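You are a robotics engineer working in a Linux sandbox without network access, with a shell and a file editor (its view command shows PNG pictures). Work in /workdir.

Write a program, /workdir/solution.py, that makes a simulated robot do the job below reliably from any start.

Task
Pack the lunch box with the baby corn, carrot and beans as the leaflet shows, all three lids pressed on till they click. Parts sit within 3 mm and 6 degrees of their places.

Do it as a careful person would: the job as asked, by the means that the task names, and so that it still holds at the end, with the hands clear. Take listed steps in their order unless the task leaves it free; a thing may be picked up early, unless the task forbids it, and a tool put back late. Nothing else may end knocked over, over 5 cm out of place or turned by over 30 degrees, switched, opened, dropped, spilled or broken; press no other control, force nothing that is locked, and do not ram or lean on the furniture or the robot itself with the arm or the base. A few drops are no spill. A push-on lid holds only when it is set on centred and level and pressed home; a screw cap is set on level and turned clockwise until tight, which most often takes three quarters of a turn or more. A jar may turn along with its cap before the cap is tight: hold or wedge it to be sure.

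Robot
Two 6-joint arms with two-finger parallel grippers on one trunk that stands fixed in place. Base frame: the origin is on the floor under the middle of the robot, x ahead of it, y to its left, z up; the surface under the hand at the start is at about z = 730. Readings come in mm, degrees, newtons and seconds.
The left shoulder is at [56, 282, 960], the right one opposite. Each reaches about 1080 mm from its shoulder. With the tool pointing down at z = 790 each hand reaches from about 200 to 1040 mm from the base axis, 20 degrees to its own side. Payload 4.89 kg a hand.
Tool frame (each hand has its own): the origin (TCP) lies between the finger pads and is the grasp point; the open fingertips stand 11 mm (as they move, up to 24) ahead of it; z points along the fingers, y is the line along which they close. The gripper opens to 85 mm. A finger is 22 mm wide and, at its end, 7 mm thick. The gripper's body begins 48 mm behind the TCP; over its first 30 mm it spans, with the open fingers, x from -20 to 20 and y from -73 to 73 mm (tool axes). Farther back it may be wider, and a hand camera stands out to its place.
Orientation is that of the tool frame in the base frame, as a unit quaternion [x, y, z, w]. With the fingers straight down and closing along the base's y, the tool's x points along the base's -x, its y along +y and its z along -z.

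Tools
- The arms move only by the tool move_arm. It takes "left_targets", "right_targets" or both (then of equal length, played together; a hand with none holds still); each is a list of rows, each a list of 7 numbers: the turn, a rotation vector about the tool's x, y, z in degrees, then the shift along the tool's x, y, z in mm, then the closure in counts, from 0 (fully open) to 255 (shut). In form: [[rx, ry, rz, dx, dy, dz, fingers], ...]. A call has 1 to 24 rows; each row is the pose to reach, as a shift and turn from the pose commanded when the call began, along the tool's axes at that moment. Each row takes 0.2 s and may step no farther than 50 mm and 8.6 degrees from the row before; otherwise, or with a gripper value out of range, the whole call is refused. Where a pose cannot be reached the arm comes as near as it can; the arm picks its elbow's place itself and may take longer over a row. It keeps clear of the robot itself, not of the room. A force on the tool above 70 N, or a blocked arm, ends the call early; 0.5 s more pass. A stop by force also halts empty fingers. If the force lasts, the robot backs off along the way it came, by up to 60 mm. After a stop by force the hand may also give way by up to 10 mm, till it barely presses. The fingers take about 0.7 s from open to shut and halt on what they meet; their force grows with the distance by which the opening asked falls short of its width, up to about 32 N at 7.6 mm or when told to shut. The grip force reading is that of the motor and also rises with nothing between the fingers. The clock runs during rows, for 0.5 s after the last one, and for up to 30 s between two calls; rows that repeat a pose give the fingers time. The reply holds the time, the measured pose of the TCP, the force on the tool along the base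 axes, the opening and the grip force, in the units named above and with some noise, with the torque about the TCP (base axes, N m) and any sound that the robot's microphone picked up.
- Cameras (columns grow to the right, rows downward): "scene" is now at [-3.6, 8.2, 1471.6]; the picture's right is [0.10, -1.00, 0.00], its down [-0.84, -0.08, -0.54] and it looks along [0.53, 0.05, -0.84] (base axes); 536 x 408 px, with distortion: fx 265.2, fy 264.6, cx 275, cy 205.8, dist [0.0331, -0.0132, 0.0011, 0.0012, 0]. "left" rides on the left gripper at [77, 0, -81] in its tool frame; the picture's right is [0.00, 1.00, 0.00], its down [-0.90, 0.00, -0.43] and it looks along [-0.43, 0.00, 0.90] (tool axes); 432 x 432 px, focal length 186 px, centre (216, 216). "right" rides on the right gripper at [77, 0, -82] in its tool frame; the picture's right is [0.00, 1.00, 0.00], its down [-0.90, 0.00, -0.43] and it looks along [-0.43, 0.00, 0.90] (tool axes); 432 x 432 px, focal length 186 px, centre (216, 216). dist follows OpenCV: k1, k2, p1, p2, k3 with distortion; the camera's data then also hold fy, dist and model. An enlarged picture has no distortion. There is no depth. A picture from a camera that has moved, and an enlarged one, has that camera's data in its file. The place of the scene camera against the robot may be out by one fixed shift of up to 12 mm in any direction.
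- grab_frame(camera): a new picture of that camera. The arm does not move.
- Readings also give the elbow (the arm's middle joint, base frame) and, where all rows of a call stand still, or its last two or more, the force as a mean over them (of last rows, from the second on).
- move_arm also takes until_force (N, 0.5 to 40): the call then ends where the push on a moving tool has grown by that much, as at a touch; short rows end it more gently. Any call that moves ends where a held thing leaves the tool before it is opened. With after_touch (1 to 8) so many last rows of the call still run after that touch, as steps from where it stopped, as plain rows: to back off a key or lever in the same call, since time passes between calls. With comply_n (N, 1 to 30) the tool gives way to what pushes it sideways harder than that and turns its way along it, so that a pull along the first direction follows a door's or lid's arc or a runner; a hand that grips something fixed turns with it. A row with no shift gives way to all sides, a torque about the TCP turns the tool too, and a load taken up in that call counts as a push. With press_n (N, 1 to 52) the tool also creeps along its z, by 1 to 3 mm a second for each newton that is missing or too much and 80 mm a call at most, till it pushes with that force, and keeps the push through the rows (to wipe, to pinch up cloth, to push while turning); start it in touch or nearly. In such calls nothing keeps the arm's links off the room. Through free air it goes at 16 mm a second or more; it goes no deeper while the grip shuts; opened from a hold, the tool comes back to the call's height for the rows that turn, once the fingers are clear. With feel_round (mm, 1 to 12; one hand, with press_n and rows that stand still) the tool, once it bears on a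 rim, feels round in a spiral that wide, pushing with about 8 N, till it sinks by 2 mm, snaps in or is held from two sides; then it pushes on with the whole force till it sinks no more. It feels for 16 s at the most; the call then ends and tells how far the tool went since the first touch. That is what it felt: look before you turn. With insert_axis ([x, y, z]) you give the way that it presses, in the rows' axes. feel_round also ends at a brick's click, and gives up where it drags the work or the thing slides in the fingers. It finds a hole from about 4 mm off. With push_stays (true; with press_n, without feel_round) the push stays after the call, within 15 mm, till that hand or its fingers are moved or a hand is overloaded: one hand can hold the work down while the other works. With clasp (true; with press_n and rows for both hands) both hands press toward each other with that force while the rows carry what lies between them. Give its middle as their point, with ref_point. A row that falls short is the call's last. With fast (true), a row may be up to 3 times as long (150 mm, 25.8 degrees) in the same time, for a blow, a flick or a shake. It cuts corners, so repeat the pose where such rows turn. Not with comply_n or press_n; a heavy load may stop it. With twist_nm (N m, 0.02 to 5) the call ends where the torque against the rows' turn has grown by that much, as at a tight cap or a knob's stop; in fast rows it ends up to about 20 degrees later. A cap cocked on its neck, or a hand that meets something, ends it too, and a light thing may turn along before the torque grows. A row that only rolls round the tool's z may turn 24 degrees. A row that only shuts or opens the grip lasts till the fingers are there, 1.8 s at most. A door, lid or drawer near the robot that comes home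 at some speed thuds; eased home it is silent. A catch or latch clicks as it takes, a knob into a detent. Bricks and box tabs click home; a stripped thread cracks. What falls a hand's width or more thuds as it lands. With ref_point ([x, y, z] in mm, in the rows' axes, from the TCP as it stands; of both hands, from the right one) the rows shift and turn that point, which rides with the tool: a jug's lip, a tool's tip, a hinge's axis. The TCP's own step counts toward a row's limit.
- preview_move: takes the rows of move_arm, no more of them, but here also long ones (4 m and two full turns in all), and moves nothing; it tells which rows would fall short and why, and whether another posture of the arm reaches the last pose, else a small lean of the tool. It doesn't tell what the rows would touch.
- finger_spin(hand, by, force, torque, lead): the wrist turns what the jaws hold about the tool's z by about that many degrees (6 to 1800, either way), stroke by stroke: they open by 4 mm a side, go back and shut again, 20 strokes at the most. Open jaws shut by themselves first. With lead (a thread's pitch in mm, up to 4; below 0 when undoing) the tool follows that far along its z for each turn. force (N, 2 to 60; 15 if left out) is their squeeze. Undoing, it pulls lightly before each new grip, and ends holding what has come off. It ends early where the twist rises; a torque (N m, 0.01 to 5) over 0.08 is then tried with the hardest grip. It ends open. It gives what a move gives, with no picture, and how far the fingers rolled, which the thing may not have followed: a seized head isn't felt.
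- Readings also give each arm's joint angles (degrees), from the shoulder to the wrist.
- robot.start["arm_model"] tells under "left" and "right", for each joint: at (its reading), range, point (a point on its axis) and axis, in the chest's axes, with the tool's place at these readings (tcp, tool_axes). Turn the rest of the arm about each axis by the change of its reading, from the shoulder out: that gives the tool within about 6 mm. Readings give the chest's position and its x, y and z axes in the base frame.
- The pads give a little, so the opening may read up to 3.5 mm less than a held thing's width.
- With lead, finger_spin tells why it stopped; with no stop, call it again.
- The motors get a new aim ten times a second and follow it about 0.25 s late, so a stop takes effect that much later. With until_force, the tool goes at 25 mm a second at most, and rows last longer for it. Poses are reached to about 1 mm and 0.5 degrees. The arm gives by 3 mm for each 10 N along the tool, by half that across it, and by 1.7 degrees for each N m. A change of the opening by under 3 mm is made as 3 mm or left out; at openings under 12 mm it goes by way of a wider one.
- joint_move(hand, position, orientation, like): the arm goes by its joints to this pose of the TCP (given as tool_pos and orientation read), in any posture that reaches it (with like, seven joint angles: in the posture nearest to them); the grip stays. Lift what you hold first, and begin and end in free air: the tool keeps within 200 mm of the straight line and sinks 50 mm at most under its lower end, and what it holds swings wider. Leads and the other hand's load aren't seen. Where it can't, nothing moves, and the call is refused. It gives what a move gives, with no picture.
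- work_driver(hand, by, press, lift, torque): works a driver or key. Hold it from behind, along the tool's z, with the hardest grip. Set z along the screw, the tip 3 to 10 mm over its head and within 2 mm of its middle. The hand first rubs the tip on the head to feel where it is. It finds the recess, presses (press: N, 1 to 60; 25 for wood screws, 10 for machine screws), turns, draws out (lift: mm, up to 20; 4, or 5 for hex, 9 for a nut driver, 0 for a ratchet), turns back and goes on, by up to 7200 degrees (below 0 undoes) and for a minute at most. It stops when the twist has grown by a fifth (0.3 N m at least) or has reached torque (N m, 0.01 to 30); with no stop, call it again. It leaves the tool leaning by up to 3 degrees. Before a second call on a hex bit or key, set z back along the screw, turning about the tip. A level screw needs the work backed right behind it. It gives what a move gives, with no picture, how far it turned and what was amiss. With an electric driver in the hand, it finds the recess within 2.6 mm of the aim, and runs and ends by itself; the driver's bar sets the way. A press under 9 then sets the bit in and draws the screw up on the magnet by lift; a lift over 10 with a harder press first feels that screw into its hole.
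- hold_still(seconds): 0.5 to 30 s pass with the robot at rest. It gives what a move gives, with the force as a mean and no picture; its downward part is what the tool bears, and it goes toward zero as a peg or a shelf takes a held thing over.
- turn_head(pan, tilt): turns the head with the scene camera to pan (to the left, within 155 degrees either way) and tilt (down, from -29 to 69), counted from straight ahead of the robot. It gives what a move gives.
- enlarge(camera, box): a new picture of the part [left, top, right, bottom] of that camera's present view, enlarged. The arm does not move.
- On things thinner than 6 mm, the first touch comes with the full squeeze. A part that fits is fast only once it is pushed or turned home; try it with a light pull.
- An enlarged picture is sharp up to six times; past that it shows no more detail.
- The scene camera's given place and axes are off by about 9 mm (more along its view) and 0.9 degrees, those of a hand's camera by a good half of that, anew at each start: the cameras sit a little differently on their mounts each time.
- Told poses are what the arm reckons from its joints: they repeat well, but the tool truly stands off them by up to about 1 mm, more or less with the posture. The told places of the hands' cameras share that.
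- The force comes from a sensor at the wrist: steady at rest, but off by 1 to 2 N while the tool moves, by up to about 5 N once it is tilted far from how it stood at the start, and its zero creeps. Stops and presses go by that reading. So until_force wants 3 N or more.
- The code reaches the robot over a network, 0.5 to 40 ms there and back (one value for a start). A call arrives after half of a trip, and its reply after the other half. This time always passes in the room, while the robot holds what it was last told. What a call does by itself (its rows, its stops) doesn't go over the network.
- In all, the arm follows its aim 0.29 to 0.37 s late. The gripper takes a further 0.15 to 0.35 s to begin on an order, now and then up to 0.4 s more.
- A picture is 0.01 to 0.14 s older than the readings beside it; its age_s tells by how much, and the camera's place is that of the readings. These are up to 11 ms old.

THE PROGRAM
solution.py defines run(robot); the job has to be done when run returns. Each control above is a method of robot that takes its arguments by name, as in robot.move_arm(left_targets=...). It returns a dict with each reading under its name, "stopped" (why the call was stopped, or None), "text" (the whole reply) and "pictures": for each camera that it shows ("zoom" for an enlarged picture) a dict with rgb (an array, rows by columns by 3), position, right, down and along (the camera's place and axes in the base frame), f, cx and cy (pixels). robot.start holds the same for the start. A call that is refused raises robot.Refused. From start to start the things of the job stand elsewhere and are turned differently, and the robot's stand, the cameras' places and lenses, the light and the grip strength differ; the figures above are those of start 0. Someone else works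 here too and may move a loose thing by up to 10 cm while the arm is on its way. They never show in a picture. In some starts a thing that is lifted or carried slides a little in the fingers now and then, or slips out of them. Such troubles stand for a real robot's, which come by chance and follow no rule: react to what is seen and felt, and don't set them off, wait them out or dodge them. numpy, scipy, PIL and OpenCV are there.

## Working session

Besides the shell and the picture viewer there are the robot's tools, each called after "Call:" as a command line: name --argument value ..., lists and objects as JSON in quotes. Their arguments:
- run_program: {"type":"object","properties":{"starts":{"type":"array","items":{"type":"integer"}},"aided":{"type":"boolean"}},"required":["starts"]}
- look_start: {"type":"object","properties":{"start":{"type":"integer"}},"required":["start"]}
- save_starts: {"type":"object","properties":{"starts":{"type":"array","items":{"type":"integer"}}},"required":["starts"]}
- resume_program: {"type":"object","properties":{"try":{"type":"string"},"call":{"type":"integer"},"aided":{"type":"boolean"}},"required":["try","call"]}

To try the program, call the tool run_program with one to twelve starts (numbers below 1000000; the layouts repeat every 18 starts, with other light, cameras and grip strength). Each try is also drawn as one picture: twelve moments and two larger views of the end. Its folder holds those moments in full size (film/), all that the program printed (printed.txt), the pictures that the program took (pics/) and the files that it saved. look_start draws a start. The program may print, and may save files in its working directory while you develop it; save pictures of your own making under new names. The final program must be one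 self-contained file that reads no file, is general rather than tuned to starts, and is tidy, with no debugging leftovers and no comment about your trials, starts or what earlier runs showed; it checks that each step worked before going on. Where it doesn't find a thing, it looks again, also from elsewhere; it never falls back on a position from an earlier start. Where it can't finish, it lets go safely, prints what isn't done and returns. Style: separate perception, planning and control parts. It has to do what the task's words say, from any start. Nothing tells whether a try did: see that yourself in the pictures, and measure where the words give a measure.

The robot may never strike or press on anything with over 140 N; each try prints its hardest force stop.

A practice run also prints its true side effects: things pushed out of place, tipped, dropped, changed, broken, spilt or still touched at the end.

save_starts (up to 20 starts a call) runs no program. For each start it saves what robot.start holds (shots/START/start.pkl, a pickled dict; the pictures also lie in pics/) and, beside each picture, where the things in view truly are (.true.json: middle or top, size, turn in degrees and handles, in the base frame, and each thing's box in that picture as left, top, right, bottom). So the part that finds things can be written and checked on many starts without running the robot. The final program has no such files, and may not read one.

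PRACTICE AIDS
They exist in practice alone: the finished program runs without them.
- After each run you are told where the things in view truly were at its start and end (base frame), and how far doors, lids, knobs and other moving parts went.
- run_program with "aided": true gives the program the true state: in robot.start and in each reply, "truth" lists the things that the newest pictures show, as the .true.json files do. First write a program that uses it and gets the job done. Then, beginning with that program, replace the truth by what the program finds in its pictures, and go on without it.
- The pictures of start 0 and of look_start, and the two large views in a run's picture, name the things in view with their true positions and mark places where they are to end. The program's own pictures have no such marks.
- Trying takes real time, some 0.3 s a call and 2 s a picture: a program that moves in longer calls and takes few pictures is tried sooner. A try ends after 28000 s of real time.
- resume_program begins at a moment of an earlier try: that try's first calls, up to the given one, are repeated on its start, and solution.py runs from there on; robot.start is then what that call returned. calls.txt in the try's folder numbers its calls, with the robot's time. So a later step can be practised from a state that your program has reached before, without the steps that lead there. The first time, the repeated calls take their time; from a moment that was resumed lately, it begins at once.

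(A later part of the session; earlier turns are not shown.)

```bash
cd /workdir; cat src/40_task*
```

```text
# -------------------------------------------------------------------------------------- task

GOOD_FIT, FAIR_FIT = 0.55, 0.42
MOST_SETBACKS = 7
MOST_SLIDE = 6.0        # a part may have slid down in the fingers by this much unseen


class Scout:
    """Takes the cameras to where they see things, and keeps the layout up to date."""

    def __init__(self, robot, arms):
        self.robot, self.arms = robot, arms
        self.layout = Layout()
        self.searches = 0

    def sight_box(self):
        """The box's rough pose as the head sees it, turning if it has to."""
        for pan in (None, 0, 25, -25):
            if pan is not None:
                self.arms.park()
                self.robot.turn_head(pan=pan, tilt=52)
            picture = self.robot.grab_frame(camera="scene")["pictures"]["scene"]
            view = View(picture, camera_pose(picture), frame(), rough_balance(picture))
            for box in detect_broad([view], BOX, frame(600, 0, BOX.resting_z), 450):
                return at_height(box, BOX.resting_z)
        raise Setback("the lunch box is not to be seen")

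    def calibrate_camera(self, arm):
        """Finds the colour cast and the true mount of a hand's camera by looking at the box."""
        stations = [(-35, 85, 990, 0), (-35, -85, 990, 0), (0, -77, 880, 90),
                    (-40, 0, 870, 0), (0, 77, 880, -90), (35, 0, 990, -170)]
        for _ in range(3):
            box, views = self.layout.box, []
            for x, y, z, yaw in stations:
                camera = frame(box[0, 3] + x, box[1, 3] + y * arm.sign, z, yaw * arm.sign)
                arm.travel(camera @ frame(-CAMERA_SPOT[0]), width=FULL_OPENING)
                if not views:
                    wide = arm.view()
                    box = at_height(next(iter(detect_broad([wide], BOX, box, 150)), box), BOX.resting_z)
                    arm.gains = arm.gains * white_balance([wide], box)
                views.append(arm.view(surroundings(BOX, box)))
            mount, box, quality = calibrate(views, arm.told_mount, box)
            if quality > GOOD_FIT:
                arm.mount, self.layout.box = mount, face_box(views, box)
                return
            self.arms.park()
            self.layout.box = self.sight_box()
        raise Setback(f"the {arm.side} camera could not be calibrated")

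    def overlook(self, arm):
        """Two views, from high above, of this arm's half of the table; each search stands elsewhere."""
        stations = [(30, 250, 1070), (200, 140, 1040), (-20, 330, 1040), (0, 60, 1040), (200, 330, 1040)]
        x, y, z = stations[self.searches % len(stations)]
        station = frame(self.layout.box[0, 3] + x, self.layout.box[1, 3] + y * arm.sign, z)
        self.arms.use(arm).travel(station, width=FULL_OPENING)
        views = [arm.view(apply(at_height(station, BOARD_Z) @ frame(0, side * 110), slab(440, 340, 0, 0)))
                 for side in (1, -1)]
        for view in views:
            view.hide(surroundings(BOX, self.layout.box, 0))
        return views

    def sightings(self, arm, views, kind):
        """Things like this kind in these views, each with how well an enlarged picture fits it."""
        found, spread = [], (20, 20, 0, *kind.spread[1:])
        for view in views:
            around = frame(self.layout.box[0, 3] + 40, view.camera[1, 3], kind.resting_z)
            for rough in detect(view, kind, around, 330, 6):
                if all(apart(rough, pose) > 15 for pose, _ in found):
                    pose, quality = recognise(kind, rough, [view], spread)
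                    if quality > GOOD_FIT:
                        closer = arm.view(surroundings(kind, pose))
                        found.append(recognise(kind, levelled(pose), [closer], spread))
        return found

    def note(self, kind, sightings):
        """Takes the best sightings as the loose things of this kind."""
        layout = self.layout
        layout.loose = [thing for thing in layout.loose if thing.kind is not kind]
        loose = []
        for pose, quality in sorted(sightings, key=lambda sighting: -sighting[1]):
            if (quality > 0.45 and layout.beyond_board(pose[:3, 3]) < 150
                    and all(apart(pose, thing.pose) > 15 for thing in loose)):
                loose.append(Thing(kind, pose))
        layout.loose += loose[:layout.wanted(kind)]

    def survey(self):
        """Calibrates both cameras, and finds the board and all that is laid out."""
        layout, views = self.layout, []
        layout.box = self.sight_box()
        sightings = {place.kind: [] for place in LEAFLET}
        for arm in (self.arms.right, self.arms.left):
            self.calibrate_camera(self.arms.use(arm))
            views += self.overlook(arm)
            for kind, found in sightings.items():
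                found += self.sightings(arm, views[-2:], kind)
        boards = detect_broad(views, BOARD, at_height(layout.box, (TABLE_Z + BOARD_Z) / 2), 200)
        if not boards:
            raise Setback("the board is not to be seen")
        layout.board = boards[0]
        for kind, found in sightings.items():
            self.note(kind, found)
        layout.holders = [(at_height(levelled(thing.pose), thing.kind.resting_z), thing.kind.holder)
                          for thing in layout.loose]

    def search(self, kind):
        self.searches += 1
        arms = self.arms.active, self.arms.idle
        self.note(kind, [found for arm in arms for found in self.sightings(arm, self.overlook(arm), kind)])

    def choose(self, place):
        """The loose thing that is to go to this place."""
        for searched in (False, True):
            if searched:
                self.search(place.kind)
            things = [thing for thing in self.layout.loose if thing.kind is place.kind]
            if things:
                return min(things, key=lambda thing: apart(thing.pose, self.layout.target(place)))
        raise Setback(f"no {place.kind.name} is to be seen")

    def arm_for(self, pose):
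        """The arm on that side; near the middle, the one that is at work already."""
        side = pose[1, 3] - self.layout.box[1, 3] / 2 + 60 * self.arms.active.sign
        return self.arms.use(self.arms.left if side > 0 else self.arms.right)

    def above(self, arm, thing):
        """The pose from which a hand looks down on a thing that it is about to take."""
        centre = at_height(levelled(thing.pose), max(CRUISE_Z, thing.pose[2, 3] + 85))
        hands = [centre @ frame(yaw=yaw) for yaw in range(0, 360, 20 if thing.kind.round else 180)]
        return min(hands, key=lambda hand: arm.strain(hand)
                   + max(self.layout.beyond_board(apply(hand, CAMERA_SPOT)), 0) / 100)

    def sight(self, arm, thing):
        """Looks for a loose thing at and round its place; gives the view that shows it, if any."""
        def unclaimed(pose):
            return all(apart(pose, other.pose) > np.clip(apart(pose, thing.pose), 4, 15)
                       for other in self.layout.things(but=thing) if other.kind is kind)

        kind = thing.kind
        roughs = sorted(detect(arm.view(), kind, thing.pose, 130, 4), key=lambda rough: apart(rough, thing.pose))
        for rough in filter(unclaimed, roughs + [levelled(thing.pose)]):
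            view = arm.view(surroundings(kind, rough))
            pose, quality = recognise(kind, rough, [view])
            if quality > GOOD_FIT and unclaimed(pose):
                thing.pose = pose
                return view
        return None

    def inspect(self, thing):
        """Measures a loose thing from two places; gives the arm that is over it then."""
        kind, layout, arm = thing.kind, self.layout, self.arm_for(thing.pose)
        earlier = None
        for x, y, z in [(30, 70, 45), (0, 0, 0), (40, -50, 45), (80, 20, 10), (0, 50, 20)]:
            hand = self.above(arm, thing)
            inward = np.copysign(1, (inverse(hand) @ layout.board)[1, 3])
            arm.travel(hand @ frame(x, y * inward, z), width=FULL_OPENING)
            if earlier:
                views = [earlier, arm.view(surroundings(kind, thing.pose))]
                pose, quality = max(fit(kind, thing.pose, views), recognise(kind, levelled(thing.pose), views),
                                    key=lambda f: f[1])
                if quality > GOOD_FIT:
                    thing.pose = rested(kind, pose)
                    return arm
            earlier = self.sight(arm, thing) or earlier
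        layout.loose.remove(thing)
        raise Setback(f"the {kind.name} is not where it was")

    def check_hold(self, arm):
        """Measures how the held thing sits, by the simplest slide that fits; tells whether it sits well."""
        held, kind = arm.held, arm.held.kind
        view = arm.view(surroundings(kind, arm.pose @ held.pose))
        fits = [fit(kind, view.carrier @ held.pose, [view], (along, 0.5, down, 0.5 * (not kind.round), pitch, 0))
                for along, down, pitch in [(3 if kind.food else 0.4, 0, 0), (0, 5, 0), (8, 5, 12)]]
        best = max(quality for _, quality in fits)
        held.pose = inverse(view.carrier) @ next(pose for pose, quality in fits if quality > best - 0.17)
        return best > FAIR_FIT and well_held(held)

    def measure(self, kind, pose):
        """Where a level thing stands that is expected at this pose, or None if it is not there."""
        arm = self.arms.active
        view = arm.view(surroundings(kind, pose))
        if arm.held:
            view.hide(surroundings(arm.held.kind, view.carrier @ arm.held.pose, 2))
        pose, quality = fit(kind, pose, [view], (10, 10, 0, 0 if kind.round else 5, 0, 0))
        return pose if quality > FAIR_FIT else None

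    def find_box(self):
        """Looks for the box from high up, with a hand that is free."""
        layout, worker = self.layout, self.arms.active
        arm = self.arms.use(self.arms.idle if worker.held else worker)
        for side in (0, 1, -1):
            arm.travel(frame(layout.box[0, 3] + 50, layout.box[1, 3] + 70 * side, 1020), width=FULL_OPENING)
            boxes = detect_broad([arm.view()], layout.shell, layout.box, 130)
            if boxes:
                box = at_height(boxes[0], BOX.resting_z)
                layout.box = box if box[:3, 0] @ layout.box[:3, 0] > 0 else box @ HALF_TURN
                break
        self.arms.use(worker)

    def check_base(self, place):
        """Measures where the box stands now, or the part in it that takes this one."""
        layout = self.layout
        base = layout.part_at(place.base) if place.base else Thing(layout.shell, layout.box)
        pose = self.measure(base.kind, base.pose)
        if pose is None:
            self.find_box()
            raise Setback(f"the {base.kind.name} is not where it was")
        if place.base is POT_PLACE:
            layout.pack(place.base, pose)
        else:
            layout.box = pose @ inverse(base.pose) @ layout.box

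    def look_down_on(self, kind, target):
        """Takes the camera to one place above a target after another."""
        arm = self.arms.active
        above = arm.handiest(at_height(target, max(CRUISE_Z, target[2, 3] + 0.7 * kind.size[0])))
        for shift in [(50, 0, 0), (75, 12, 25), (45, -12, 45)]:
            arm.travel(above @ frame(*shift), width=FULL_OPENING)
            yield arm

    def check_part(self, place):
        """Makes sure that a part that was guided in sits at its place."""
        layout, kind = self.layout, place.kind
        for _ in self.look_down_on(kind, layout.target(place)):
            if not place.base:
                self.check_base(place)
            pose = self.measure(kind, layout.target(place))
            if pose is not None:
                layout.pack(place, pose)
                if misfit(layout.error(place)) < 1 + place.clicks:
                    return
        layout.unpack(place)
        raise Setback(f"the {kind.name} is not at its place")

    def check_row(self, kind):
        """Measures how the pieces of a row lie, and makes sure that all are there."""
        layout = self.layout
        places = layout.filled(kind)
        for arm in self.look_down_on(kind, layout.middle(kind)):
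            self.check_base(places[0])
            middle = layout.middle(kind)
            poses = find_row(arm.view(surroundings(kind, middle, 2 * kind.girth)), kind, middle)[:len(places)]
            if len(poses) == len(places):
                break
        found = sorted(places[:len(poses)], key=lambda place: layout.target(place)[:3, 3] @ middle[:3, 1])
        for place, pose in zip(found, sorted(poses, key=lambda pose: pose[:3, 3] @ middle[:3, 1])):
            layout.pack(place, pose)
        for place in places[len(poses):]:
            layout.unpack(place)
        if len(poses) < len(places):
            raise Setback(f"a {kind.name} does not lie in its row")


class Packer:
    """Works through the leaflet."""

    def __init__(self, robot):
        self.arms = Arms(robot)
        self.scout = Scout(robot, self.arms)
        self.layout = self.scout.layout
        self.checked = set()
        self.reviewed = False

    def left_to_do(self):
        self.checked &= set(self.layout.packed)
        return [place for place in LEAFLET if place not in self.checked]

    def goal(self, arm, place, hold):
        """The best pose of the hand that has a thing, held like this, at its place, and its cost."""
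        hands = [self.layout.target(place) @ frame(yaw=yaw) @ inverse(hold)
                 for yaw in np.arange(0, 360, place.kind.period)]
        costs = [arm.strain(hand) + apart(hand @ frame(*CAMERA_SPOT), self.layout.box) / 100 for hand in hands]
        return hands[np.argmin(costs)], min(costs)

    def choose_grasp(self, arm, thing, place):
        def cost(grasp):
            goal, effort = self.goal(arm, place, hold_of(thing, grasp.hand))
            swing = abs(arm.wrist_turn(goal) - arm.wrist_turn(grasp.hand))
            return grasp.cost + arm.strain(grasp.hand) + min(effort, 20) + swing / 400

        for grasp in sorted(plan_grasps(thing, self.layout), key=cost)[:60]:
            if cost(grasp) < np.inf and arm.can_reach(raised(grasp.hand, 70), grasp.hand):
                return grasp
        raise Setback(f"the fingers cannot get at the {thing.kind.name}")

    def fetch(self, place):
        thing = self.scout.choose(place)
        arm = self.scout.inspect(thing)
        grasp = self.choose_grasp(arm, thing, place)
        arm.travel(raised(grasp.hand, 28), width=grasp.opening)
        if arm.probe(28, step=4, force=5) > 2:
            raise Setback(f"the fingers met something on the way to the {thing.kind.name}")
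        arm.grip(grasp.girth - (4.5 if thing.kind.food else 12))
        if abs(arm.width - grasp.girth) > 1.5 + 0.15 * min(grasp.girth, 20):
            arm.grip(grasp.opening)
            raise Setback(f"the fingers missed the {thing.kind.name}")
        self.layout.loose.remove(thing)
        arm.take(Thing(thing.kind, hold_of(thing, arm.pose)))

    def lay_aside(self, arm):
        """Lays the held thing on a free part of the board."""
        held = arm.held
        for spot in islice(free_spots(Thing(held.kind, arm.aim @ held.pose), self.layout), 20):
            hand = levelled(spot @ inverse(levelled(held.pose)))
            lowest = surroundings(held.kind, hand @ held.pose, 0)[:, 2].min()
            hand = raised(hand, BOARD_Z - min(lowest, hand[2, 3] - fingertip(arm.width) - 2))
            if arm.strain(hand) < np.inf and arm.can_reach(at_height(hand, CRUISE_Z), hand):
                arm.travel(raised(hand, 25))
                arm.probe(25.5, step=2.5)
                self.layout.loose.append(Thing(held.kind, spot))
                arm.let_go(10)
                return
        raise Setback(f"there is no room to lay the {held.kind.name} down")

    def seat(self, arm, place, goal):
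        """Guides the held part down into its place, rubbing it about if it stops short."""
        hover = raised(goal, place.entry + MOST_SLIDE + 1)
        arm.move(hover)
        arm.settle(hover)
        for radius in (0, 0, 1.0, 1.6, 2.2):
            if radius:
                arm.rub(radius)
            arm.probe(arm.aim[2, 3] - goal[2, 3] + 1)
            if arm.pose[2, 3] - goal[2, 3] < 2.6 + MOST_SLIDE * (radius > 0):
                return
        raise Setback(f"the {place.kind.name} does not go in")

    def lower(self, arm, place, goal):
        """Takes the held piece as far down toward its place in a row as the fingers can go."""
        release = plan_release(goal, arm.width, place, self.layout)
        arm.move(at_height(release, arm.aim[2, 3]), at_height(release, max(release[2, 3] + 12, 825)))
        arm.settle(arm.aim)
        if arm.probe(arm.aim[2, 3] - release[2, 3], step=3) > 3:
            raise Setback(f"something is in the way of the {place.kind.name}")

    def put(self, arm, place):
        if well_held(arm.held):
            vantage = levelled(self.goal(arm, place, arm.held.pose)[0]) @ frame(*place.vantage)
            arm.travel(at_height(vantage, max(vantage[2, 3], CRUISE_Z)))
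        if not (well_held(arm.held) and self.scout.check_hold(arm)):
            self.lay_aside(arm)
            raise Setback(f"the {place.kind.name} has to be taken afresh")
        self.scout.check_base(place)
        goal = self.goal(arm, place, arm.held.pose)[0]
        if place.entry:
            arm.move(at_height(goal, arm.aim[2, 3]))
            self.seat(arm, place, goal)
        else:
            self.lower(arm, place, goal)
        self.layout.pack(place, self.layout.target(place))
        arm.let_go()

    def tidy(self, kind):
        """Nudges the pieces of a row till they lie at their places."""
        for nudges in range(12):
            self.scout.check_row(kind)
            stroke = plan_nudge(kind, self.layout, fussy=nudges < 5 and self.layout.wanted(kind) > 0)
            if not stroke:
                return
            self.arms.active.sweep(stroke)
        self.scout.check_row(kind)

    def press_home(self, place):
        """Presses a lid, in its middle and then toward its ends, till it clicks."""
        arm, kind = self.arms.active, place.kind
        _, _, height, length, width = kind.blocks[0]
        opening = 0.42 * width
        for along in (0, 0) if kind.round else (0, 0.3, -0.3):
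            if arm.clicks:
                return
            top = self.layout.part_at(place).pose @ frame(along * length, 0, height)
            arm.travel(arm.handiest(raised(top, fingertip(opening) + 18)), width=opening)
            if arm.probe(20, step=2) > 6.5:
                break
            arm.press()
        if not arm.clicks:
            self.layout.unpack(place)
            raise Setback(f"the {kind.name} did not click")

    def check(self, place):
        if place.entry:
            self.scout.check_part(place)
        else:
            self.tidy(place.kind)

    def review(self):
        """Goes over all that is in the box once more before it is shut."""
        for place in list(self.layout.packed):
            if place is not POT_PLACE and (place.entry or place is self.layout.filled(place.kind)[0]):
                self.check(place)
        self.reviewed = True

    def fill(self, place):
        if place not in self.layout.packed:
            if not self.arms.active.held:
                if place is LID_PLACE and not self.reviewed:
                    self.review()
                self.fetch(place)
            self.arms.active.clicks = 0
            self.put(self.arms.active, place)
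        self.check(place)
        if place.clicks:
            self.press_home(place)
        self.checked.add(place)

    def recover(self, keep_hold):
        """Lifts the hand clear after a setback, and notes it if the load is gone."""
        arm = self.arms.active
        arm.play([arm.aim] * 3)
        if arm.held and arm.width < arm.held_width - 2:
            kind, pose = arm.held.kind, levelled(arm.pose @ arm.held.pose)
            self.layout.loose.append(Thing(kind, at_height(pose, BOARD_Z + kind.size[2] / 2)))
            arm.held = None
        arm.move(at_height(arm.aim, max(arm.aim[2, 3], CRUISE_Z)))
        if arm.held and not keep_hold:
            self.lay_aside(arm)

    def pack(self):
        self.scout.survey()
        setbacks, upset = Counter(), False
        while self.left_to_do():
            place = self.left_to_do()[0]
            try:
                if upset:
                    self.recover(keep_hold=setbacks[place] % 2)
                upset = False
                self.fill(place)
            except Setback as setback:
                setbacks[place] += 1
                upset = True
                if setbacks[place] > MOST_SETBACKS:
                    raise
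                print(f"Trying again: {setback}")

    def withdraw(self):
        """Lays down what is still held and takes the hand out of the way."""
        for step in (lambda: self.recover(keep_hold=False), self.arms.park):
            try:
                step()
            except Setback as setback:
                print(f"While withdrawing: {setback}")

    def report(self):
        undone = [place.kind.name for place in self.left_to_do()]
        undone += [f"{place.kind.name} (lies off its place)" for place in self.checked
                   if not place.clicks and misfit(self.layout.error(place)) > 1]
        print("Not done: " + ", ".join(undone) if undone else "The lunch box is packed and all three lids clicked.")


def run(robot):
    packer = Packer(robot)
    try:
        packer.pack()
    except (Setback, robot.Refused) as trouble:
        print(f"Giving up: {trouble}")
    packer.withdraw()
    packer.report()
```

```bash
cd /workdir; cat dev/logtail.py dev/lg.py dev/ed.py dev/why.py sec.sh build.sh; ls dev runs
```

```text
# ===== development logging =====
import sys as _sys, pickle as _pickle, traceback as _tb, time as _time
_L=open('log.txt','w'); _VIEWS=[]; _FITS=[]; _S={'call':0,'clock':0,'truth':None,'pic':None}
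_N={'baby corn':'baby corn cob','carrot':'carrot baton','bean':'trimmed bean','chopstick':'short chopstick','box lid':'lunch box lid','box':'lunch box'}
def _r(a,n=1): return np.round(np.asarray(a,float),n).tolist()
def _log(*a): _L.write(f"[{_S['call']} {_S['clock']:.0f}s] "+' '.join(map(str,a))+'\n'); _L.flush()
def _who(d=2):
    f=_sys._getframe(d); o=[]
    while f and f.f_code.co_name not in('run','fill','pack'):
        if not f.f_code.co_name.startswith(('<','_')) and f.f_code.co_name!='play': o.append(f.f_code.co_name)
        f=f.f_back
    return '/'.join(o[::-1])
_print=print
def print(*a): _log('PRINT',*a); _print(_S['call'],*[re.sub(r'Trying again: |stopped in | hand|; the comm.*','',str(x))[:90] for x in a])
class _Proxy:
    def __init__(s,r): s._r=r; s.start=r.start; s.Refused=r.Refused
    def __getattr__(s,n):
        def _f(**k):
            _S['call']+=1; r=getattr(s._r,n)(**k); _S['clock']=r.get('clock',_S['clock'])
            if r.get('pictures'): _S['truth']=r.get('truth'); _S['pic']=list(r['pictures'].values())[0]
            if n=='move_arm':
                h='left' if 'left_targets' in k else 'right'; ex=[x[:150] for x in r['text'].split('\n') if x.startswith('heard') or 'reach' in x]
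                T=frame(*r[h+'_tool_pos']); T[:3,:3]=Rotation.from_quat(r[h+'_orientation']).as_matrix()
                _log('  ',h[0],_who(),len(k[h+'_targets']),_r(coords(T@UPRIGHT)),'F',r[h+'_ft_force'],'T',r[h+'_torque'],'w',r[h+'_gripper_width'],r[h+'_gripper_force'],(r['stopped'] or '')[:75],*ex)
            elif n=='preview_move' and 'every row is in' not in r['text']: _log('   preview',r['text'][:150].replace('\n',' '))
            return r
        return _f
_view=Arm.view
def _v(s,points=None):
    v=_view(s,points); v.id=len(_VIEWS); v.truth=_S['truth']; p=dict(_S['pic']); p['rgb']=cv2.imencode('.png',p['rgb'],[cv2.IMWRITE_PNG_COMPRESSION,1])[1]
    _VIEWS.append(dict(pic=p,carrier=v.carrier,mount=s.mount,told=s.told_mount,gains=s.gains,width=s.width,truth=v.truth,who=_who(),call=_S['call'],side=s.side,held=s.held and (s.held.kind.name,s.held.pose))); return v
Arm.view=_v
def _wrap(name):
    f=globals()[name]
    def _g(kind,guess,views,*a,**k):
        p,q=f(kind,guess,views,*a,**k); w=_who()
        if 'recognise' in w or ('find_row' in w and len(a)>1) or not hasattr(views[0],'id'): return p,q
        T=[t for t in views[-1].truth or [] if t['name']==_N.get(kind.name,kind.name)]; t=min(T,key=lambda t:np.linalg.norm(p[:3,3]-t['centre'])) if T else None
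        _FITS.append(dict(f=name,kind=kind.name,guess=guess,views=[v.id for v in views],hidden=[np.packbits(v.hidden) for v in views],args=a,kw=k,pose=p,q=q,who=w,truth=t,call=_S['call']))
        if ('sightings' not in w or q>.55) and 'find_row' not in w: _log(name,f'#{len(_FITS)-1}',w,kind.name,_r(coords(p)),'d',_r(coords(inverse(guess)@p)),'q',round(float(q),2),*(['ERR',_r(p[:3,3]-t['centre']),t['yaw'],t['tilt']] if t else []))
        return p,q
    globals()[name]=_g
_wrap('fit'); _wrap('recognise')
_cal=calibrate
def calibrate(views,mount,box):
    m,b,q=_cal(views,mount,box); _log('CAL',_r(coords(inverse(mount)@m),2),_r(coords(b),2),round(q,2)); return m,b,q
_settle=Arm.settle
def _st(s,goal,*a):
    c=_S['call']; m=coords(inverse(goal)@s.pose); _settle(s,goal,*a); _log('SETTLE',_S['call']-c,_r(m,2),_r(coords(inverse(goal)@s.pose),2))
Arm.settle=_st
_note=Scout.note
def _nt(s,kind,found):
    _note(s,kind,found); _log('NOTE',kind.name,[_r(coords(t.pose)[:4],0) for t in s.layout.loose if t.kind is kind],'of',[(_r(p[:2,3],0),round(float(q),2)) for p,q in sorted(found,key=lambda f:-f[1])])
Scout.note=_nt
_cg=Packer.choose_grasp
def _c(s,arm,thing,place):
    g=_cg(s,arm,thing,place); _log('GRASP',thing.kind.name,_r(coords(thing.pose)),'hold',_r(coords(hold_of(thing,g.hand))),g.opening,round(g.cost,1)); return g
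Packer.choose_grasp=_c
_fill=Packer.fill
def _fl(s,place):
    _log('=====',place.kind.name,_r(coords(place.pose)[:4])); r=_fill(s,place)
    _log('PLACED',place.kind.name,_r(coords(s.layout.error(place))))
Packer.fill=_fl
_pn=plan_nudge
def plan_nudge(kind,layout,fussy):
    k=_pn(kind,layout,fussy); T=[t for t in _S['truth'] or [] if t['name']==_N.get(kind.name) and apart(frame(*t['centre']),layout.middle(kind))<40]
    _log('ROW',kind.name,f'v{len(_VIEWS)-1}',[_r(coords(layout.error(p))[[0,1,3]]) for p in layout.filled(kind)],'true',[(_r(apply(inverse(layout.middle(kind)),t['centre'])),t['yaw'],t['tilt']) for t in T],*([('ROLL' if k.bears else 'PUSH'),k.opening,_r(coords(k.start)),_r(coords(k.end))] if k else [])); return k
_pr=plan_release
def plan_release(hand,*a):
    p=_pr(hand,*a); _log('RELEASE',_r(p[:3,3]-hand[:3,3])); return p
_run=run
def run(robot):
    try: _run(_Proxy(robot))
    except Exception: _log(_tb.format_exc()); _print(_tb.format_exc()[-400:])
    finally: _pickle.dump(dict(views=_VIEWS,fits=_FITS),open('log.pkl','wb')); _log('END cpu',_time.process_time())
from util import *
src(globals(),'00','05','10','20','30','40')
np.set_printoptions(precision=2,suppress=True,linewidth=200)
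KINDS={k.name:k for k in list(globals().values()) if isinstance(k,Kind)}
class Run:
    def __init__(s,d):
        s.d=d; L=load(d); s.V=L['views']; s.F=L['fits']
    def view(s,i,hidden=None):
        e=s.V[i]; p=dict(e['pic']); p['rgb']=cv2.imdecode(p['rgb'],1); v=View(p,e['carrier'],e['mount'],e['gains']); v.e=e
        if hidden is None:
            for f in finger_shapes(e['width']): v.hide(apply(e['carrier'],f))
        else: v.hidden=np.unpackbits(hidden).reshape(v.hidden.shape)
        return v
    def views(s,n): f=s.F[n]; return [s.view(i,h) for i,h in zip(f['views'],f['hidden'])]
    def show(s,n,pose=None):
        f=s.F[n]; return [overlay(globals(),v,KINDS[f['kind']],f['pose'] if pose is None else pose,f"{s.d[-7:]} #{n} {f['who'][-14:]} q{f['q']:.2f}") for v in s.views(n)]
if __name__=='__main__':
    ims=[]
    for a in sys.argv[1:]:
        if '_' in a: R=Run(a)
        elif a[0]=='v': ims.append(R.view(int(a[1:])).image)
        else: ims+=R.show(int(a))
    grid(ims,min(len(ims),4 if len(ims)>6 else 3),scale=1 if len(ims)<7 else .85)
def sub(f,a,b,n=1):
    p='/workdir/'+f if '/' in f else __import__('glob').glob(f'/workdir/src/{f}*')[0]; s=open(p).read()
    assert s.count(a)>=1,('missing',a[:60]); assert n==0 or s.count(a)==n,('count',s.count(a),a[:60]); open(p,'w').write(s.replace(a,b))
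def between(f,a,b,new):
    p='/workdir/'+f if '/' in f else __import__('glob').glob(f'/workdir/src/{f}*')[0]; s=open(p).read()
    i=s.index(a); j=s.index(b,i+1) if b else len(s); open(p,'w').write(s[:i]+new+s[j:])
"""why.py run [regex]: the telling log lines before each setback"""
import re,sys
def tidy(l):
    l=re.sub(r' \d+s\]',']',l); l=re.sub(r'stopped in row (\d+) \(\w+ hand\): the force on the tool changed.*',r'TOUCH\1',l); l=re.sub(r' T \[[^]]*\]','',l)
    l=re.sub(r'-0\.0\b','0',l); l=re.sub(r'\.0\b','',l); l=re.sub(r'(fetch|put|check|tidy)/|Trying again: |; the comm.*','',l); return re.sub(' +',' ',l.replace(', ',','))[:160]
if __name__=='__main__':
  pat=[a for a in sys.argv[1:] if '_start' not in a]; n=int(pat[1]) if len(pat)>1 else 1
  for d in [a for a in sys.argv[1:] if '_start' in a]:
    print('##',d); buf=[]; seen={}
    for l in open(f'/workdir/runs/{d}/log.txt'):
        l=l.rstrip()
        if '=====' in l: buf=[]
        elif 'PRINT' in l:
            k=l.split('PRINT')[1]; seen[k]=seen.get(k,0)+1
            if (not pat or re.search(pat[0],l)) and seen[k]<=n and 'Trying' in l: print('\n'.join(map(tidy,buf[-7:]+[l])))
        elif re.search(r'GRASP|fit #|sight |/grip|/probe',l) and 'lay_aside' not in l: buf.append(l)
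#!/bin/bash
# sec.sh run from to : log lines for calls from..to, compact
awk -v a=$2 -v b=$3 '{n=substr($1,2)+0; if(n>=a&&n<=b)print}' /workdir/runs/$1/log.txt | sed -E 's/ [0-9]+s\]/]/; s/stopped in row ([0-9]+) \([a-z]+ hand\): the force on the tool changed.*/TOUCH\1/; s/-0\.0\b/0/g; s/\.0\b//g; s/, /,/g; s/  +/ /g; s/(fetch|put|finish)\///; s/\/move//' | cut -c1-${4:-170}
#!/bin/bash
# build.sh [dev tails...]
cd /workdir; cat src/*.py "$@" > solution.py && python -m py_compile solution.py && wc -l solution.py
dev:
col.py
collect.py
e1.py
e2.py
e3.py
e4.py
ed.py
exp_drag.py
exp_drop.py
exp_lid.py
fine.py
lg.py
logtail.py
miss.py
p1.py
p2.py
p3.py
p4.py
p5.py
p6.py
p7.py
p8.py
p9.py
reg.py
sv.py
util.py
why.py

runs:
002_start0
003_start8
004_start0
005_start0
006_start0
007_start0
008_start0
009_start0
010_start0
011_start4
012_start4
013_start4
014_start1
014_start11
014_start12
014_start17
014_start6
014_start7
015_start0
016_start2
016_start8
017_start11
017_start2
017_start4
017_start8
018_start11
019_start11
020_start11
021_start11
022_start11
023_start1
023_start11
023_start3
023_start5
023_start8
024_start11
024_start2
024_start4
024_start8
025_start2
026_start0
026_start1
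026_start11
026_start12
026_start17
026_start3
026_start4
026_start5
026_start6
026_start7
```

```bash
cd /workdir; cat dev/util.py dev/sv.py dev/p8.py; ./sec.sh 026_start6 1020 1125 150
```

```text
import pickle, numpy as np, cv2, glob, sys
from PIL import Image
def grid(ims,cols,out='/workdir/tmp/a.png',scale=1):
    ims=[np.dstack([i]*3) if i.ndim==2 else i for i in ims]; ims=[np.clip(i,0,255).astype(np.uint8) for i in ims]
    h=max(i.shape[0] for i in ims); w=max(i.shape[1] for i in ims)
    ims=[np.pad(i,((0,h-i.shape[0]),(0,w-i.shape[1]),(0,0))) for i in ims]
    while len(ims)%cols: ims.append(ims[0]*0)
    M=np.vstack([np.hstack(ims[i:i+cols]) for i in range(0,len(ims),cols)])
    if scale!=1: M=cv2.resize(M,None,fx=scale,fy=scale,interpolation=cv2.INTER_AREA if scale<1 else cv2.INTER_CUBIC)
    Image.fromarray(M).save(out)
def load(d): return pickle.load(open(f'/workdir/runs/{d}/log.pkl','rb'))
def src(g,*names):
    for f in sorted(glob.glob('/workdir/src/*.py')):
        if not names or any(n in f for n in names): exec(compile(open(f).read(),f,'exec'),g)
def overlay(g,v,kind,pose,txt=''):
    im=np.clip(v.image,0,255).astype(np.uint8).copy(); im[v.hidden>0]=im[v.hidden>0]//2+np.uint8([0,0,60])
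    px=v.project(g['apply'](pose,kind.shape))[0]; cv2.polylines(im,[cv2.convexHull(np.clip(px*16,-3e5,3e5).astype(np.int32))],True,(255,0,255),1,cv2.LINE_AA,4)
    t=g['Trace'](v,kind,pose,1.2)
    for p,m in zip(t.pixels,t.misses(pose)): cv2.circle(im,tuple(int(round(a)) for a in p),1,(0,255,0) if abs(m)<2.5 else (0,0,255),-1)
    cv2.putText(im,txt,(3,18),0,.6,(0,0,0),4); cv2.putText(im,txt,(3,18),0,.6,(255,255,0),1); return im
"""survey quality: true vs false sightings from NOTE lines"""
from lg import *
import re,glob
N={'baby corn':'baby corn cob','carrot':'carrot baton','bean':'trimmed bean','chopstick':'short chopstick','box lid':'lunch box lid'}
for d in sorted(glob.glob(f'../runs/{sys.argv[1]}*')):
    d=d.split('/')[-1]; R=Run(d); T={}
    for v in R.V:
        if v['who'].startswith('survey'):
            for t in v['truth'] or []: T[(t['name'],round(t['centre'][0]/8),round(t['centre'][1]/8))]=t
    T=list(T.values()); out=[]
    for l in [l for l in open(f'../runs/{d}/log.txt') if 'NOTE' in l][:9]:
        k=re.search(r'NOTE ([a-z ]+) \[',l).group(1); S=eval(l.split(' of ')[1]); mine=[t for t in T if t['name']==N.get(k,k)]
        if k=='chopstick cover': continue
        near=lambda p,t:np.hypot(p[0]-t['centre'][0],p[1]-t['centre'][1])<18
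        for t in mine:
            q=max([q for p,q in S if near(p,t)],default=0)
            if q<.8 and not(k=='divider' and q>.7): out.append(f"LOW {k}@{t['centre']} {q}".replace('.0',''))
        for p,q in S:
            if q>.6 and not any(near(p,t) for t in mine): out.append(f"false {k}@{p} {q} {[t['name'][-6:] for t in T if near(p,t)]}".replace('.0','').replace('[]',''))
    print(d,'; '.join(out).replace(', ',','))
from lg import *
import glob,collections
res=collections.defaultdict(list)
for d in sorted(glob.glob('../runs/024_*')+glob.glob('../runs/017_*')):
    R=Run(d.split('/')[-1])
    for n,f in enumerate(R.F):
        if 'check_hold' not in f['who']: continue
        k=KINDS[f['kind']]; V=R.views(n); g=f['guess']; t=f['truth']
        slid=t and g[2,3]-t['centre'][2]>2.5
        row=[]
        for up in (0,4):
            for sp in [(10,.5,0),(1,.5,3)]:
                p,q=fit(k,g@frame(z=up),V,(*sp,.5*(not k.round),0,0)); c=coords(inverse(g)@p); row+=[c[0],c[2],q]
        if slid: print(d[-10:],n,k.name,np.round(row[:6],2))
        else: res[k.name].append(row)
print('   no slide: fixed(x z q) free | slide: fixed, free')
for k,v in res.items():
    v=np.array(v); print(k,len(v)); print('  mean',v.mean(0)); print('  sd  ',v.std(0))
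[1020] r lay_aside/let_go/grip 1 [462.5,129.5,783.6,179.7,0.1,0.1] F [0.2,-0.1,1.2] T [0.04,0.03,0] w 39.3 0.1 
[1020] PRINT Trying again: the box lid has to be taken afresh
[1021] r recover 3 [462.5,129.5,783.6,179.7,0.1,0.1] F [0.3,0.1,1.2] T [0.01,0.04,0.01] w 39.3 0 
[1022] r recover 4 [462.8,129.5,844.8,179.7,0.1,0.1] F [0.5,-0.3,-0.1] T [0.08,0.08,-0.03] w 39.3 0.2 
[1022] ===== box lid [0,0,27.5,90]
[1023] r inspect/arm_for/use/park/travel 24 [481.3,-439.7,1029.6,0.1,0.1,0] F [-0.2,0,0] T [0.04,-0.02,-0.02] w 39.3 0 
[1024] r inspect/arm_for/use/park/travel 1 [481.3,-439.5,1029.6,0.2,0.1,0] F [-0.1,-0.1,0.3] T [0.05,0,-0.02] w 39.3 0.1 
[1025] l inspect/travel 11 [491.3,60.1,889.1,-0.1,0.1,0.1] F [0.5,0.8,0.1] T [-0.12,0.04,0] w 85.1 0.1 
[1027] recognise #432 inspect/sight box lid [462.1,130,751.2,-0.3,-0.2,-0.3] d [-0.4,-0.1,-1.3,-0.3,-0.2,-0.3] q 1 ERR [0.1,0,-0.8] 180 0
[1028] l inspect/travel 5 [461.8,130.1,845.4,-0.6,0.1,0] F [0.3,0.3,0.1] T [-0.05,0,0] w 85.1 0.1 
[1029] fit #433 inspect box lid [462,129.8,751.5,-0.3,-0.3,0] d [-0.1,-0.3,0.3,0,-0.1,0.3] q 0.98 ERR [0,-0.2,-0.5] 180 0
[1029] recognise #434 inspect box lid [462,129.8,751.5,-0.3,-0.3,0] d [-0.1,-0.3,0.3,0,-0.3,0] q 0.98 ERR [0,-0.2,-0.5] 180 0
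[1030] GRASP box lid [462,129.8,752.5,-0.3,0,0] hold [0,0,-24.1,0,0,0] 41 -6.5
[1031] l travel 5 [462.3,130,804.1,-0.1,0.1,0] F [0.1,0,0.2] T [0,-0.03,0.04] w 41.6 0.2 
[1032] l probe 7 [462.1,129.9,784.8,-0.1,0.2,0] F [0.1,1.3,0.9] T [-0.1,-0.08,0.02] w 41.2 0.1 TOUCH7
[1032] PRINT Trying again: the fingers met something on the way to the box lid
[1033] l recover 3 [462,129.8,784.8,-0.1,0.1,0] F [0,1.5,0.7] T [-0.16,-0.07,0.02] w 41.2 0.1 
[1034] l recover 4 [461.5,129.6,845.2,-0.1,0.1,0] F [0.1,0.8,-0.4] T [-0.11,-0.05,0] w 41.6 0.1 
[1034] ===== box lid [0,0,27.5,90]
[1035] l inspect/travel 5 [490.8,59.6,890.1,-0.7,0.1,0] F [0.6,0.7,-0.3] T [-0.11,0.03,0.01] w 85.1 0.1 
[1037] recognise #435 inspect/sight box lid [542.3,98.8,751.7,-0.7,0,-0.3] d [-2.3,0.5,-0.8,-0.7,0,-0.3] q 0.98 ERR [0.3,-0.2,-0.3] 179 0
[1038] l inspect/travel 4 [542.9,98.7,845.3,-0.7,-0.3,0] F [0.3,0.5,0.2] T [-0.08,-0.03,0.01] w 85.1 0 
[1039] fit #436 inspect box lid [542.2,98.6,751.7,-0.7,0,-0.1] d [-0.1,-0.2,0,0,0,0.2] q 0.98 ERR [0.2,-0.4,-0.3] 179 0
[1039] recognise #437 inspect box lid [542.2,98.6,751.7,-0.7,0,-0.1] d [-0.1,-0.2,0,0,0,-0.1] q 0.98 ERR [0.2,-0.4,-0.3] 179 0
[1040] GRASP box lid [542.2,98.6,752.5,-0.7,0,0] hold [0,0,-24.1,0,0,0] 41 -6.5
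[1041] l travel 5 [542.1,98.9,804.9,-0.7,-0.2,0] F [0,0.5,0.3] T [-0.08,-0.07,0.03] w 41.6 0 
[1042] l probe 7 [542.3,98.8,776.6,-0.7,-0.2,0] F [0.1,0.4,0.2] T [-0.07,-0.04,0.02] w 41.6 0 
[1043] l grip 1 [542.3,98.8,776.9,-0.7,-0.2,0] F [-0.1,0.4,0.5] T [-0.11,-0.08,0] w 28.7 37.8 
[1044] l travel 16 [593.2,-72.3,845.9,-89.9,0,0.2] F [0,1,-0.7] T [-0.14,-0.06,0.02] w 28.7 37.6 
[1045] fit #438 check_hold box lid [592.9,-72.1,821.5,-89.8,0.3,0.1] d [0,-0.3,0,0.1,0,0] q 0.92 ERR [-0.1,-0.1,-0.5] 90 0
[1045] fit #439 check_hold box lid [593,-72.1,821,-89.8,0.3,0.1] d [0,-0.2,-0.5,0.1,0,0] q 0.92 ERR [0,-0.1,-1] 90 0
[1045] fit #440 check_hold box lid [593,-71.9,821,-89.8,0,0.1] d [-0.2,-0.2,-0.5,0,-0.3,0] q 0.92 ERR [0,0.1,-1] 90 0
[1046] fit #441 check_base/measure box [473.2,-71.4,764,0.1,0,0] d [-0.1,0.4,0,0.1,0,0] q 1
[1047] l move 5 [473.2,-71.4,846.2,-90.3,-0.2,-0.3] F [0.9,0.5,-0.5] T [-0.07,0.07,0.01] w 28.7 37.7 
[1048] l seat 2 [473.7,-71.6,828.6,-89.8,-0.1,0.2] F [0.2,0.9,-0.5] T [-0.13,-0.01,0.02] w 28.7 37.8 
[1049] l seat/settle 3 [473.8,-71.6,829.1,-90.2,-0.1,-0.2] F [0.8,0.8,-0.2] T [-0.11,0.04,0.03] w 28.7 38.2 
[1050] l seat/settle 3 [473.5,-71.7,828.8,-89.8,-0.1,-0.2] F [0.1,0.5,-0.7] T [-0.08,-0.05,0.01] w 28.7 37.8 
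[1051] l seat/settle 3 [473.5,-71.8,829,-90.2,-0.2,-0.1] F [0.2,0.7,-0.3] T [-0.09,-0.02,0.01] w 28.7 37.8 
[1052] l seat/settle 3 [473.6,-71.4,828.8,-89.7,-0.2,0] F [0.1,0.6,-0.2] T [-0.07,-0.04,0.01] w 28.7 37.6 
[1053] l seat/settle 3 [473.6,-71.6,828.7,-90,-0.2,0] F [0.2,0.5,-0.7] T [-0.08,-0.03,0.01] w 28.7 37.4 
[1053] SETTLE 5 [0.1,0.17,-0.3,0.16,0.15,0.24] [0.1,0.07,-0.2,-0.01,0.07,0]
[1054] l seat/probe 10 [473.3,-71.6,818.7,-90,-0.2,-0.1] F [-0.8,0.7,-1] T [-0.07,0.03,0.01] w 28.7 37.8 TOUCH10
[1055] l seat/probe 3 [473,-71.3,816.5,-90,-0.2,0] F [0.4,0.3,0.2] T [-0.08,0.02,0.02] w 28.7 38.2 TOUCH3
[1056] l let_go/grip 1 [473,-71.3,816.5,-90,-0.2,0] F [0.2,0.7,0.4] T [-0.11,0,0.02] w 33.3 0.1 
[1057] l check/check_part/look_down_on/travel 3 [473.7,-71.2,845.4,-90,-0.2,0] F [0.1,0.6,-0.2] T [-0.09,-0.06,0] w 33.3 0.1 
[1058] l check/check_part/look_down_on/travel 6 [472.7,-121.3,936.1,-90,-0.2,0] F [0.3,0.4,-0.3] T [-0.05,-0.02,-0.02] w 84.8 0.1 
[1059] fit #442 check/check_part/check_base/measure shut box [473,-71.4,764,0,0,0] d [-0.2,0,0,-0.1,0,0] q 1
[1060] fit #443 check/check_part/measure box lid [472.9,-71.3,791.5,90,0,0] d [0.1,0.1,0,0,0,0] q 1 ERR [-0.1,-0.3,-1.5] 90 0
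[1061] l press_home/travel 6 [473.2,-71.6,829.1,-90,-0.3,0] F [0.3,0.5,0.1] T [-0.07,-0.02,0.02] w 44.9 0.1 
[1062] l press_home/probe 10 [473.1,-71,812.7,-90,-0.2,0] F [0.5,0.4,1.6] T [-0.08,0.01,0.02] w 44.9 0 TOUCH10
[1063] l press_home/press 1 [473.3,-71.2,812.5,-90,-0.2,0] F [-0.4,0.9,6.9] T [0.02,0.07,0.03] w 44.9 0 
[1064] l press_home/press 1 [473.5,-71.4,812.3,-90,-0.2,-0.1] F [-1.1,1.5,11.7] T [0.07,0.13,0.03] w 45.2 1.5 
[1065] l press_home/press 1 [473.7,-71.5,811.1,-90,-0.1,0.1] F [-0.8,2.3,14.8] T [0.14,0.04,0.02] w 45.5 3.1 heard: snap
[1066] l press_home/press 4 [473.7,-71.5,811.6,-90,-0.1,-0.1] F [0.2,0,0.7] T [-0.04,-0.04,0.02] w 44.6 0 stopped in row 1 (left hand): the held thing
[1066] PRINT Trying again: stopped in row 1 (left hand): the held thing left the tool; the commanded pose is now the measured one
[1067] l recover 3 [473.9,-71.6,811.8,-90,-0.2,0] F [0.1,0.4,0.2] T [-0.03,-0.04,0.02] w 44.6 0.1 
[1068] l recover 3 [473.8,-71.6,845.1,-90,-0.2,0] F [0.5,0.6,-0.4] T [-0.07,0.02,0.01] w 44.6 0 
[1068] ===== box lid [0,0,27.5,90]
[1069] l check/check_part/look_down_on/travel 5 [473.3,-121.6,935.8,-90,-0.2,0] F [0.2,0.7,-0.3] T [-0.12,0,0.01] w 84.8 0 
[1070] fit #444 check/check_part/check_base/measure shut box [473.1,-71.8,764,0.1,0,0] d [0,-0.5,0,0,0,0] q 0.94
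[1071] fit #445 check/check_part/measure box lid [473,-71.7,791.5,90,0,0] d [0.1,0,0,0,0,0] q 0.98 ERR [0,0.3,-0.5] 90 0
[1071] PLACED box lid [0.1,0,0,0,0,0]
[1071] ===== chopstick [0,4.7,3.5,180]
[1072] l inspect/arm_for/use/park/travel 15 [479.7,440.2,1031.4,0.1,0.1,0.2] F [0,0.3,-0.6] T [-0.04,-0.05,0.01] w 84.8 0.1 
[1073] r inspect/travel 14 [475.9,-374.9,889.8,-89.7,-0.2,0.1] F [-0.1,-0.3,0.7] T [0.08,-0.01,-0.01] w 85.1 0.1 
[1075] recognise #446 inspect/sight chopstick [405,-345,752.8,-90,0.1,0] d [-1.4,0.5,-0.7,179.3,0.1,0] q 1 ERR [0,0,-1.2] -90 0
[1076] r inspect/travel 5 [405.5,-344.7,844.8,-90.2,-0.2,0.1] F [0.7,-0.1,0.4] T [0.04,0.09,-0.01] w 85.1 0 
[1077] fit #447 inspect chopstick [405.3,-345.4,753.6,-90.1,0.6,0] d [0.4,0.3,0.8,-0.2,0.5,0] q 1 ERR [0.3,-0.4,-0.4] -90 0
[1077] recognise #448 inspect chopstick [405.3,-345.4,753.6,-90.1,0.6,0] d [0.4,0.3,0.8,-0.2,0.6,0] q 1 ERR [0.3,-0.4,-0.4] -90 0
[1078] GRASP chopstick [405.3,-345.4,753.5,-90.1,0,0] hold [0,0,-19.7,-180,0,0] 18.5 -6.5
[1079] r travel 24 [405.5,-345,844.8,89.7,0,0.5] F [0.2,-0.4,0.2] T [0.09,0.04,-0.02] w 18.5 0.1 
[1080] r travel 4 [404.9,-344.9,801.9,89.6,0,0.5] F [0,-0.1,0.5] T [0.04,-0.02,-0.02] w 18.5 0.2 
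[1081] r probe 7 [405.2,-344.7,773,89.6,-0.1,0.4] F [-0.2,-0.3,0.2] T [0.09,-0.03,-0.01] w 18.5 0 
[1082] r grip 1 [405.2,-344.7,773,90.1,-0.1,0.4] F [0,0.1,0.5] T [0.01,-0.01,-0.01] w 6.3 35.9 
[1083] r travel 12 [432.7,-71,865,90.1,-0.3,-0.2] F [-0.2,-0.9,0.1] T [0.14,-0.03,-0.02] w 5.3 35.2 
[1084] fit #449 check_hold chopstick [432.7,-71.6,845.5,-89.9,0.2,0.1] d [0,-0.1,0,0.1,0,0] q 0 ERR [1.7,-87.6,20.5] -89 16
[1084] fit #450 check_hold chopstick [432.7,-71.6,845.2,-89.9,0.2,0.1] d [0,-0.1,-0.3,0.1,0,0] q 0 ERR [1.7,-87.6,20.2] -89 16
[1084] fit #451 check_hold chopstick [432.5,-71.6,844.8,-89.7,-3.9,0.1] d [0,-0.2,-0.7,0.2,-4.1,0] q 0.03 ERR [1.5,-87.6,19.8] -89 16
[1086] r lay_aside/travel 17 [441.3,70.4,794.1,-180,0,-0.1] F [0.2,0,1] T [0.04,0.02,0] w 5.3 34.9 
[1087] r lay_aside/probe 11 [441.7,70.3,768.6,-179.9,-0.2,-0.1] F [0.6,-0.5,2.1] T [0.07,0.09,0] w 5.3 35.5 
[1088] r lay_aside/let_go/grip 1 [441.7,70.3,768.5,-179.9,-0.2,-0.1] F [0.3,-0.3,1] T [0.05,0.05,-0.01] w 15.8 0.1 
[1088] PRINT Trying again: the chopstick has to be taken afresh
[1089] r recover 3 [441.7,70.3,768.5,-179.9,-0.2,-0.1] F [0,-0.3,1.2] T [0.05,0.01,-0.01] w 15.8 0.1 
[1090] r recover 4 [441.9,70.4,845.3,-179.9,-0.2,-0.1] F [0.1,-0.6,-0.4] T [0.12,0.01,0] w 15.8 0 
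[1090] ===== chopstick [0,4.7,3.5,180]
[1091] r inspect/arm_for/use/park/travel 24 [479.5,-440.3,1030,0.2,-0.1,-0.2] F [-0.3,0.3,0.3] T [-0.02,-0.04,-0.02] w 15.8 0 
[1092] l inspect/travel 12 [472.5,0.1,890.6,0.1,0,0.1] F [0.2,1.1,0] T [-0.17,-0.05,0] w 84.8 0.1 
[1094] recognise #452 inspect/sight chopstick [352,71.9,740.3,0,-0.8,0] d [-9.6,1.8,-5.2,0,-0.8,0] q 1 ERR [0,1.9,-5.7] 0 0
[1095] l inspect/travel 24 [351.8,71.5,845.4,-179.9,0.1,0.2] F [0.7,0.4,0.1] T [-0.07,0.05,0.01] w 84.8 0 
[1096] fit #453 inspect chopstick [351.4,70.3,745.7,0.4,0.7,0] d [-0.5,-1.6,5.4,0.4,1.5,0] q 0.93 ERR [-0.6,0.3,-0.3] 0 0
[1096] recognise #454 inspect chopstick [351.4,70.3,745.7,0.4,0.7,0] d [-0.6,-1.6,5.4,0.4,0.7,0] q 0.93 ERR [-0.6,0.3,-0.3] 0 0
[1097] GRASP chopstick [351.4,70.3,745.5,0.4,0,0] hold [-30,0,-19.7,-180,0,0] 18.5 -0.3
[1098] l travel 6 [321.5,70.3,793.2,-179.8,-0.1,-0.2] F [0,0.6,0.2] T [-0.1,-0.06,0.01] w 18.5 0 
[1099] l probe 7 [321.8,70.1,764.9,-179.9,-0.2,-0.2] F [-0.3,0.3,0.1] T [-0.03,-0.05,0.04] w 18.5 0.1 
[1100] l grip 1 [321.8,70.1,764.8,-179.9,-0.2,-0.2] F [0.1,0.1,0.3] T [-0.02,-0.02,0.03] w 6.9 37.2 
[1102] l lay_aside/travel 14 [401.7,69.1,793.1,-134.6,0.2,0.2] F [-0.2,0.4,0.3] T [-0.04,-0.07,0.03] w 6.9 37.3 
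[1103] l lay_aside/probe 11 [401.6,69,767.4,-134.7,0.2,0.2] F [-0.1,0.6,0.2] T [-0.07,-0.07,0.03] w 6.9 37.3 
[1104] l lay_aside/let_go/grip 1 [401.5,69,767.4,-134.7,0.1,0] F [0.1,0.6,0.3] T [-0.1,-0.03,0.03] w 16.8 0 
[1104] PRINT Trying again: the chopstick has to be taken afresh
[1105] l recover 3 [401.5,69,767.4,-134.7,0.1,0] F [0.3,0.3,0.3] T [-0.04,-0.01,0.03] w 16.8 0 
[1106] l recover 4 [402.2,68.8,844.9,-134.6,0.2,0.2] F [0.4,0.3,-0.4] T [-0.04,0.01,0] w 16.8 0.1 
[1106] ===== chopstick [0,4.7,3.5,180]
[1107] l inspect/travel 24 [493.4,62.4,889.6,45.2,0.3,0.1] F [-0.1,0.3,0.3] T [-0.05,-0.06,0.01] w 85.1 0.1 
[1108] l inspect/travel 1 [493.4,62.4,889.6,45,0.3,0.2] F [0.1,0.3,0.3] T [-0.05,-0.03,0] w 85.1 0.1 
[1110] recognise #455 inspect/sight chopstick [422,90.4,744,45.3,-0.7,0] d [-2.3,0.7,-1.5,-1.2,-0.7,0] q 0.98 ERR [-1,0.4,-2] 46 0
[1111] l inspect/travel 5 [422,90.6,844.6,45.2,-0.1,-0.1] F [0.7,0.2,0.5] T [-0.01,0.02,0.03] w 85.1 0.1 
[1112] fit #456 inspect chopstick [422.7,90.2,745.9,45.7,0.9,0] d [0.4,-0.6,1.9,0.5,1.6,0] q 0.98 ERR [-0.3,0.2,-0.1] 46 0
[1112] recognise #457 inspect chopstick [422.7,90.2,745.9,45.7,0.9,0] d [0.4,-0.6,2,0.5,0.9,0] q 0.98 ERR [-0.3,0.2,-0.1] 46 0
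[1113] GRASP chopstick [422.7,90.2,745.5,45.7,0,0] hold [0,0,-21.5,0,0,0] 18.5 0.1
[1114] l travel 6 [422.7,90.7,794.8,45.6,0,-0.1] F [0.1,0.6,0.4] T [-0.08,-0.03,0.02] w 18.5 0.1 
[1115] l probe 7 [422.5,90.5,767,45.6,0,-0.3] F [-0.2,0.4,0.5] T [-0.09,-0.1,0.01] w 18.5 0 
[1116] l grip 1 [422.5,90.6,767,45.6,0,-0.3] F [0.1,0.3,0.5] T [-0.09,-0.06,0.01] w 6.3 36.5 
[1117] l travel 22 [503.8,-72.3,866.2,-89.5,0.2,0] F [0,1.1,0.2] T [-0.16,-0.05,0.01] w 6.3 36.7 
[1118] fit #458 check_hold chopstick [503.8,-72.1,844.7,-89.4,0.2,0] d [0,0,0,0.1,0,0] q 1 ERR [-0.2,-0.1,-0.3] -89 0
[1118] fit #459 check_hold chopstick [503.8,-72.1,844.6,-89.4,0.2,0] d [0,0,-0.1,0.1,0,0] q 1 ERR [-0.2,-0.1,-0.4] -89 0
[1118] fit #460 check_hold chopstick [503.8,-72,844.2,-89.4,-0.4,0] d [-0.1,0,-0.5,0.1,-0.6,0] q 1 ERR [-0.2,0,-0.8] -89 0
[1119] fit #461 check_base/measure box lid [473.2,-71.4,791.5,90.2,0,0] d [0.3,-0.2,0,0.1,0,0] q 0.99 ERR [0.2,-0.4,-0.5] 90 0
[1119] RELEASE [0,0,11.5]
[1120] l lower 6 [468.7,-71.5,839.7,-90,0.2,0] F [0.1,0.4,0.6] T [-0.03,-0.05,0.03] w 6.3 37.3 
[1120] SETTLE 0 [-0.07,0.1,-0.15,-0.05,0.09,0] [-0.07,0.1,-0.15,-0.05,0.09,0]
[1121] l lower/probe 4 [469,-71.7,827.5,-90,0.2,0] F [0.4,0.4,0.7] T [-0.06,0.01,0.03] w 6.3 36.9 
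[1122] l let_go/grip 1 [469,-71.7,827.5,-90,0.2,0] F [0.3,0.4,0.6] T [-0.05,-0.02,0.02] w 9.9 0.1 
[1123] l check/tidy/check_row/look_down_on/travel 2 [468.5,-71.5,845.1,-90,0.2,0] F [0.2,0.3,-0.4] T [-0.05,-0.04,-0.01] w 9.9 0.1 
[1124] l check/tidy/check_row/look_down_on/travel 6 [473.2,-121.1,914,-90,-0.3,0] F [-0.1,0.8,-0.3] T [-0.11,-0.05,0] w 85.1 0 
[1125] fit #462 check/tidy/check_row/check_base/measure box lid [472.9,-72,791.5,90,0,0] d [-0.5,0.3,0,-0.2,0,0] q 0.96 ERR [-0.1,-1,-0.5] 90 0
```

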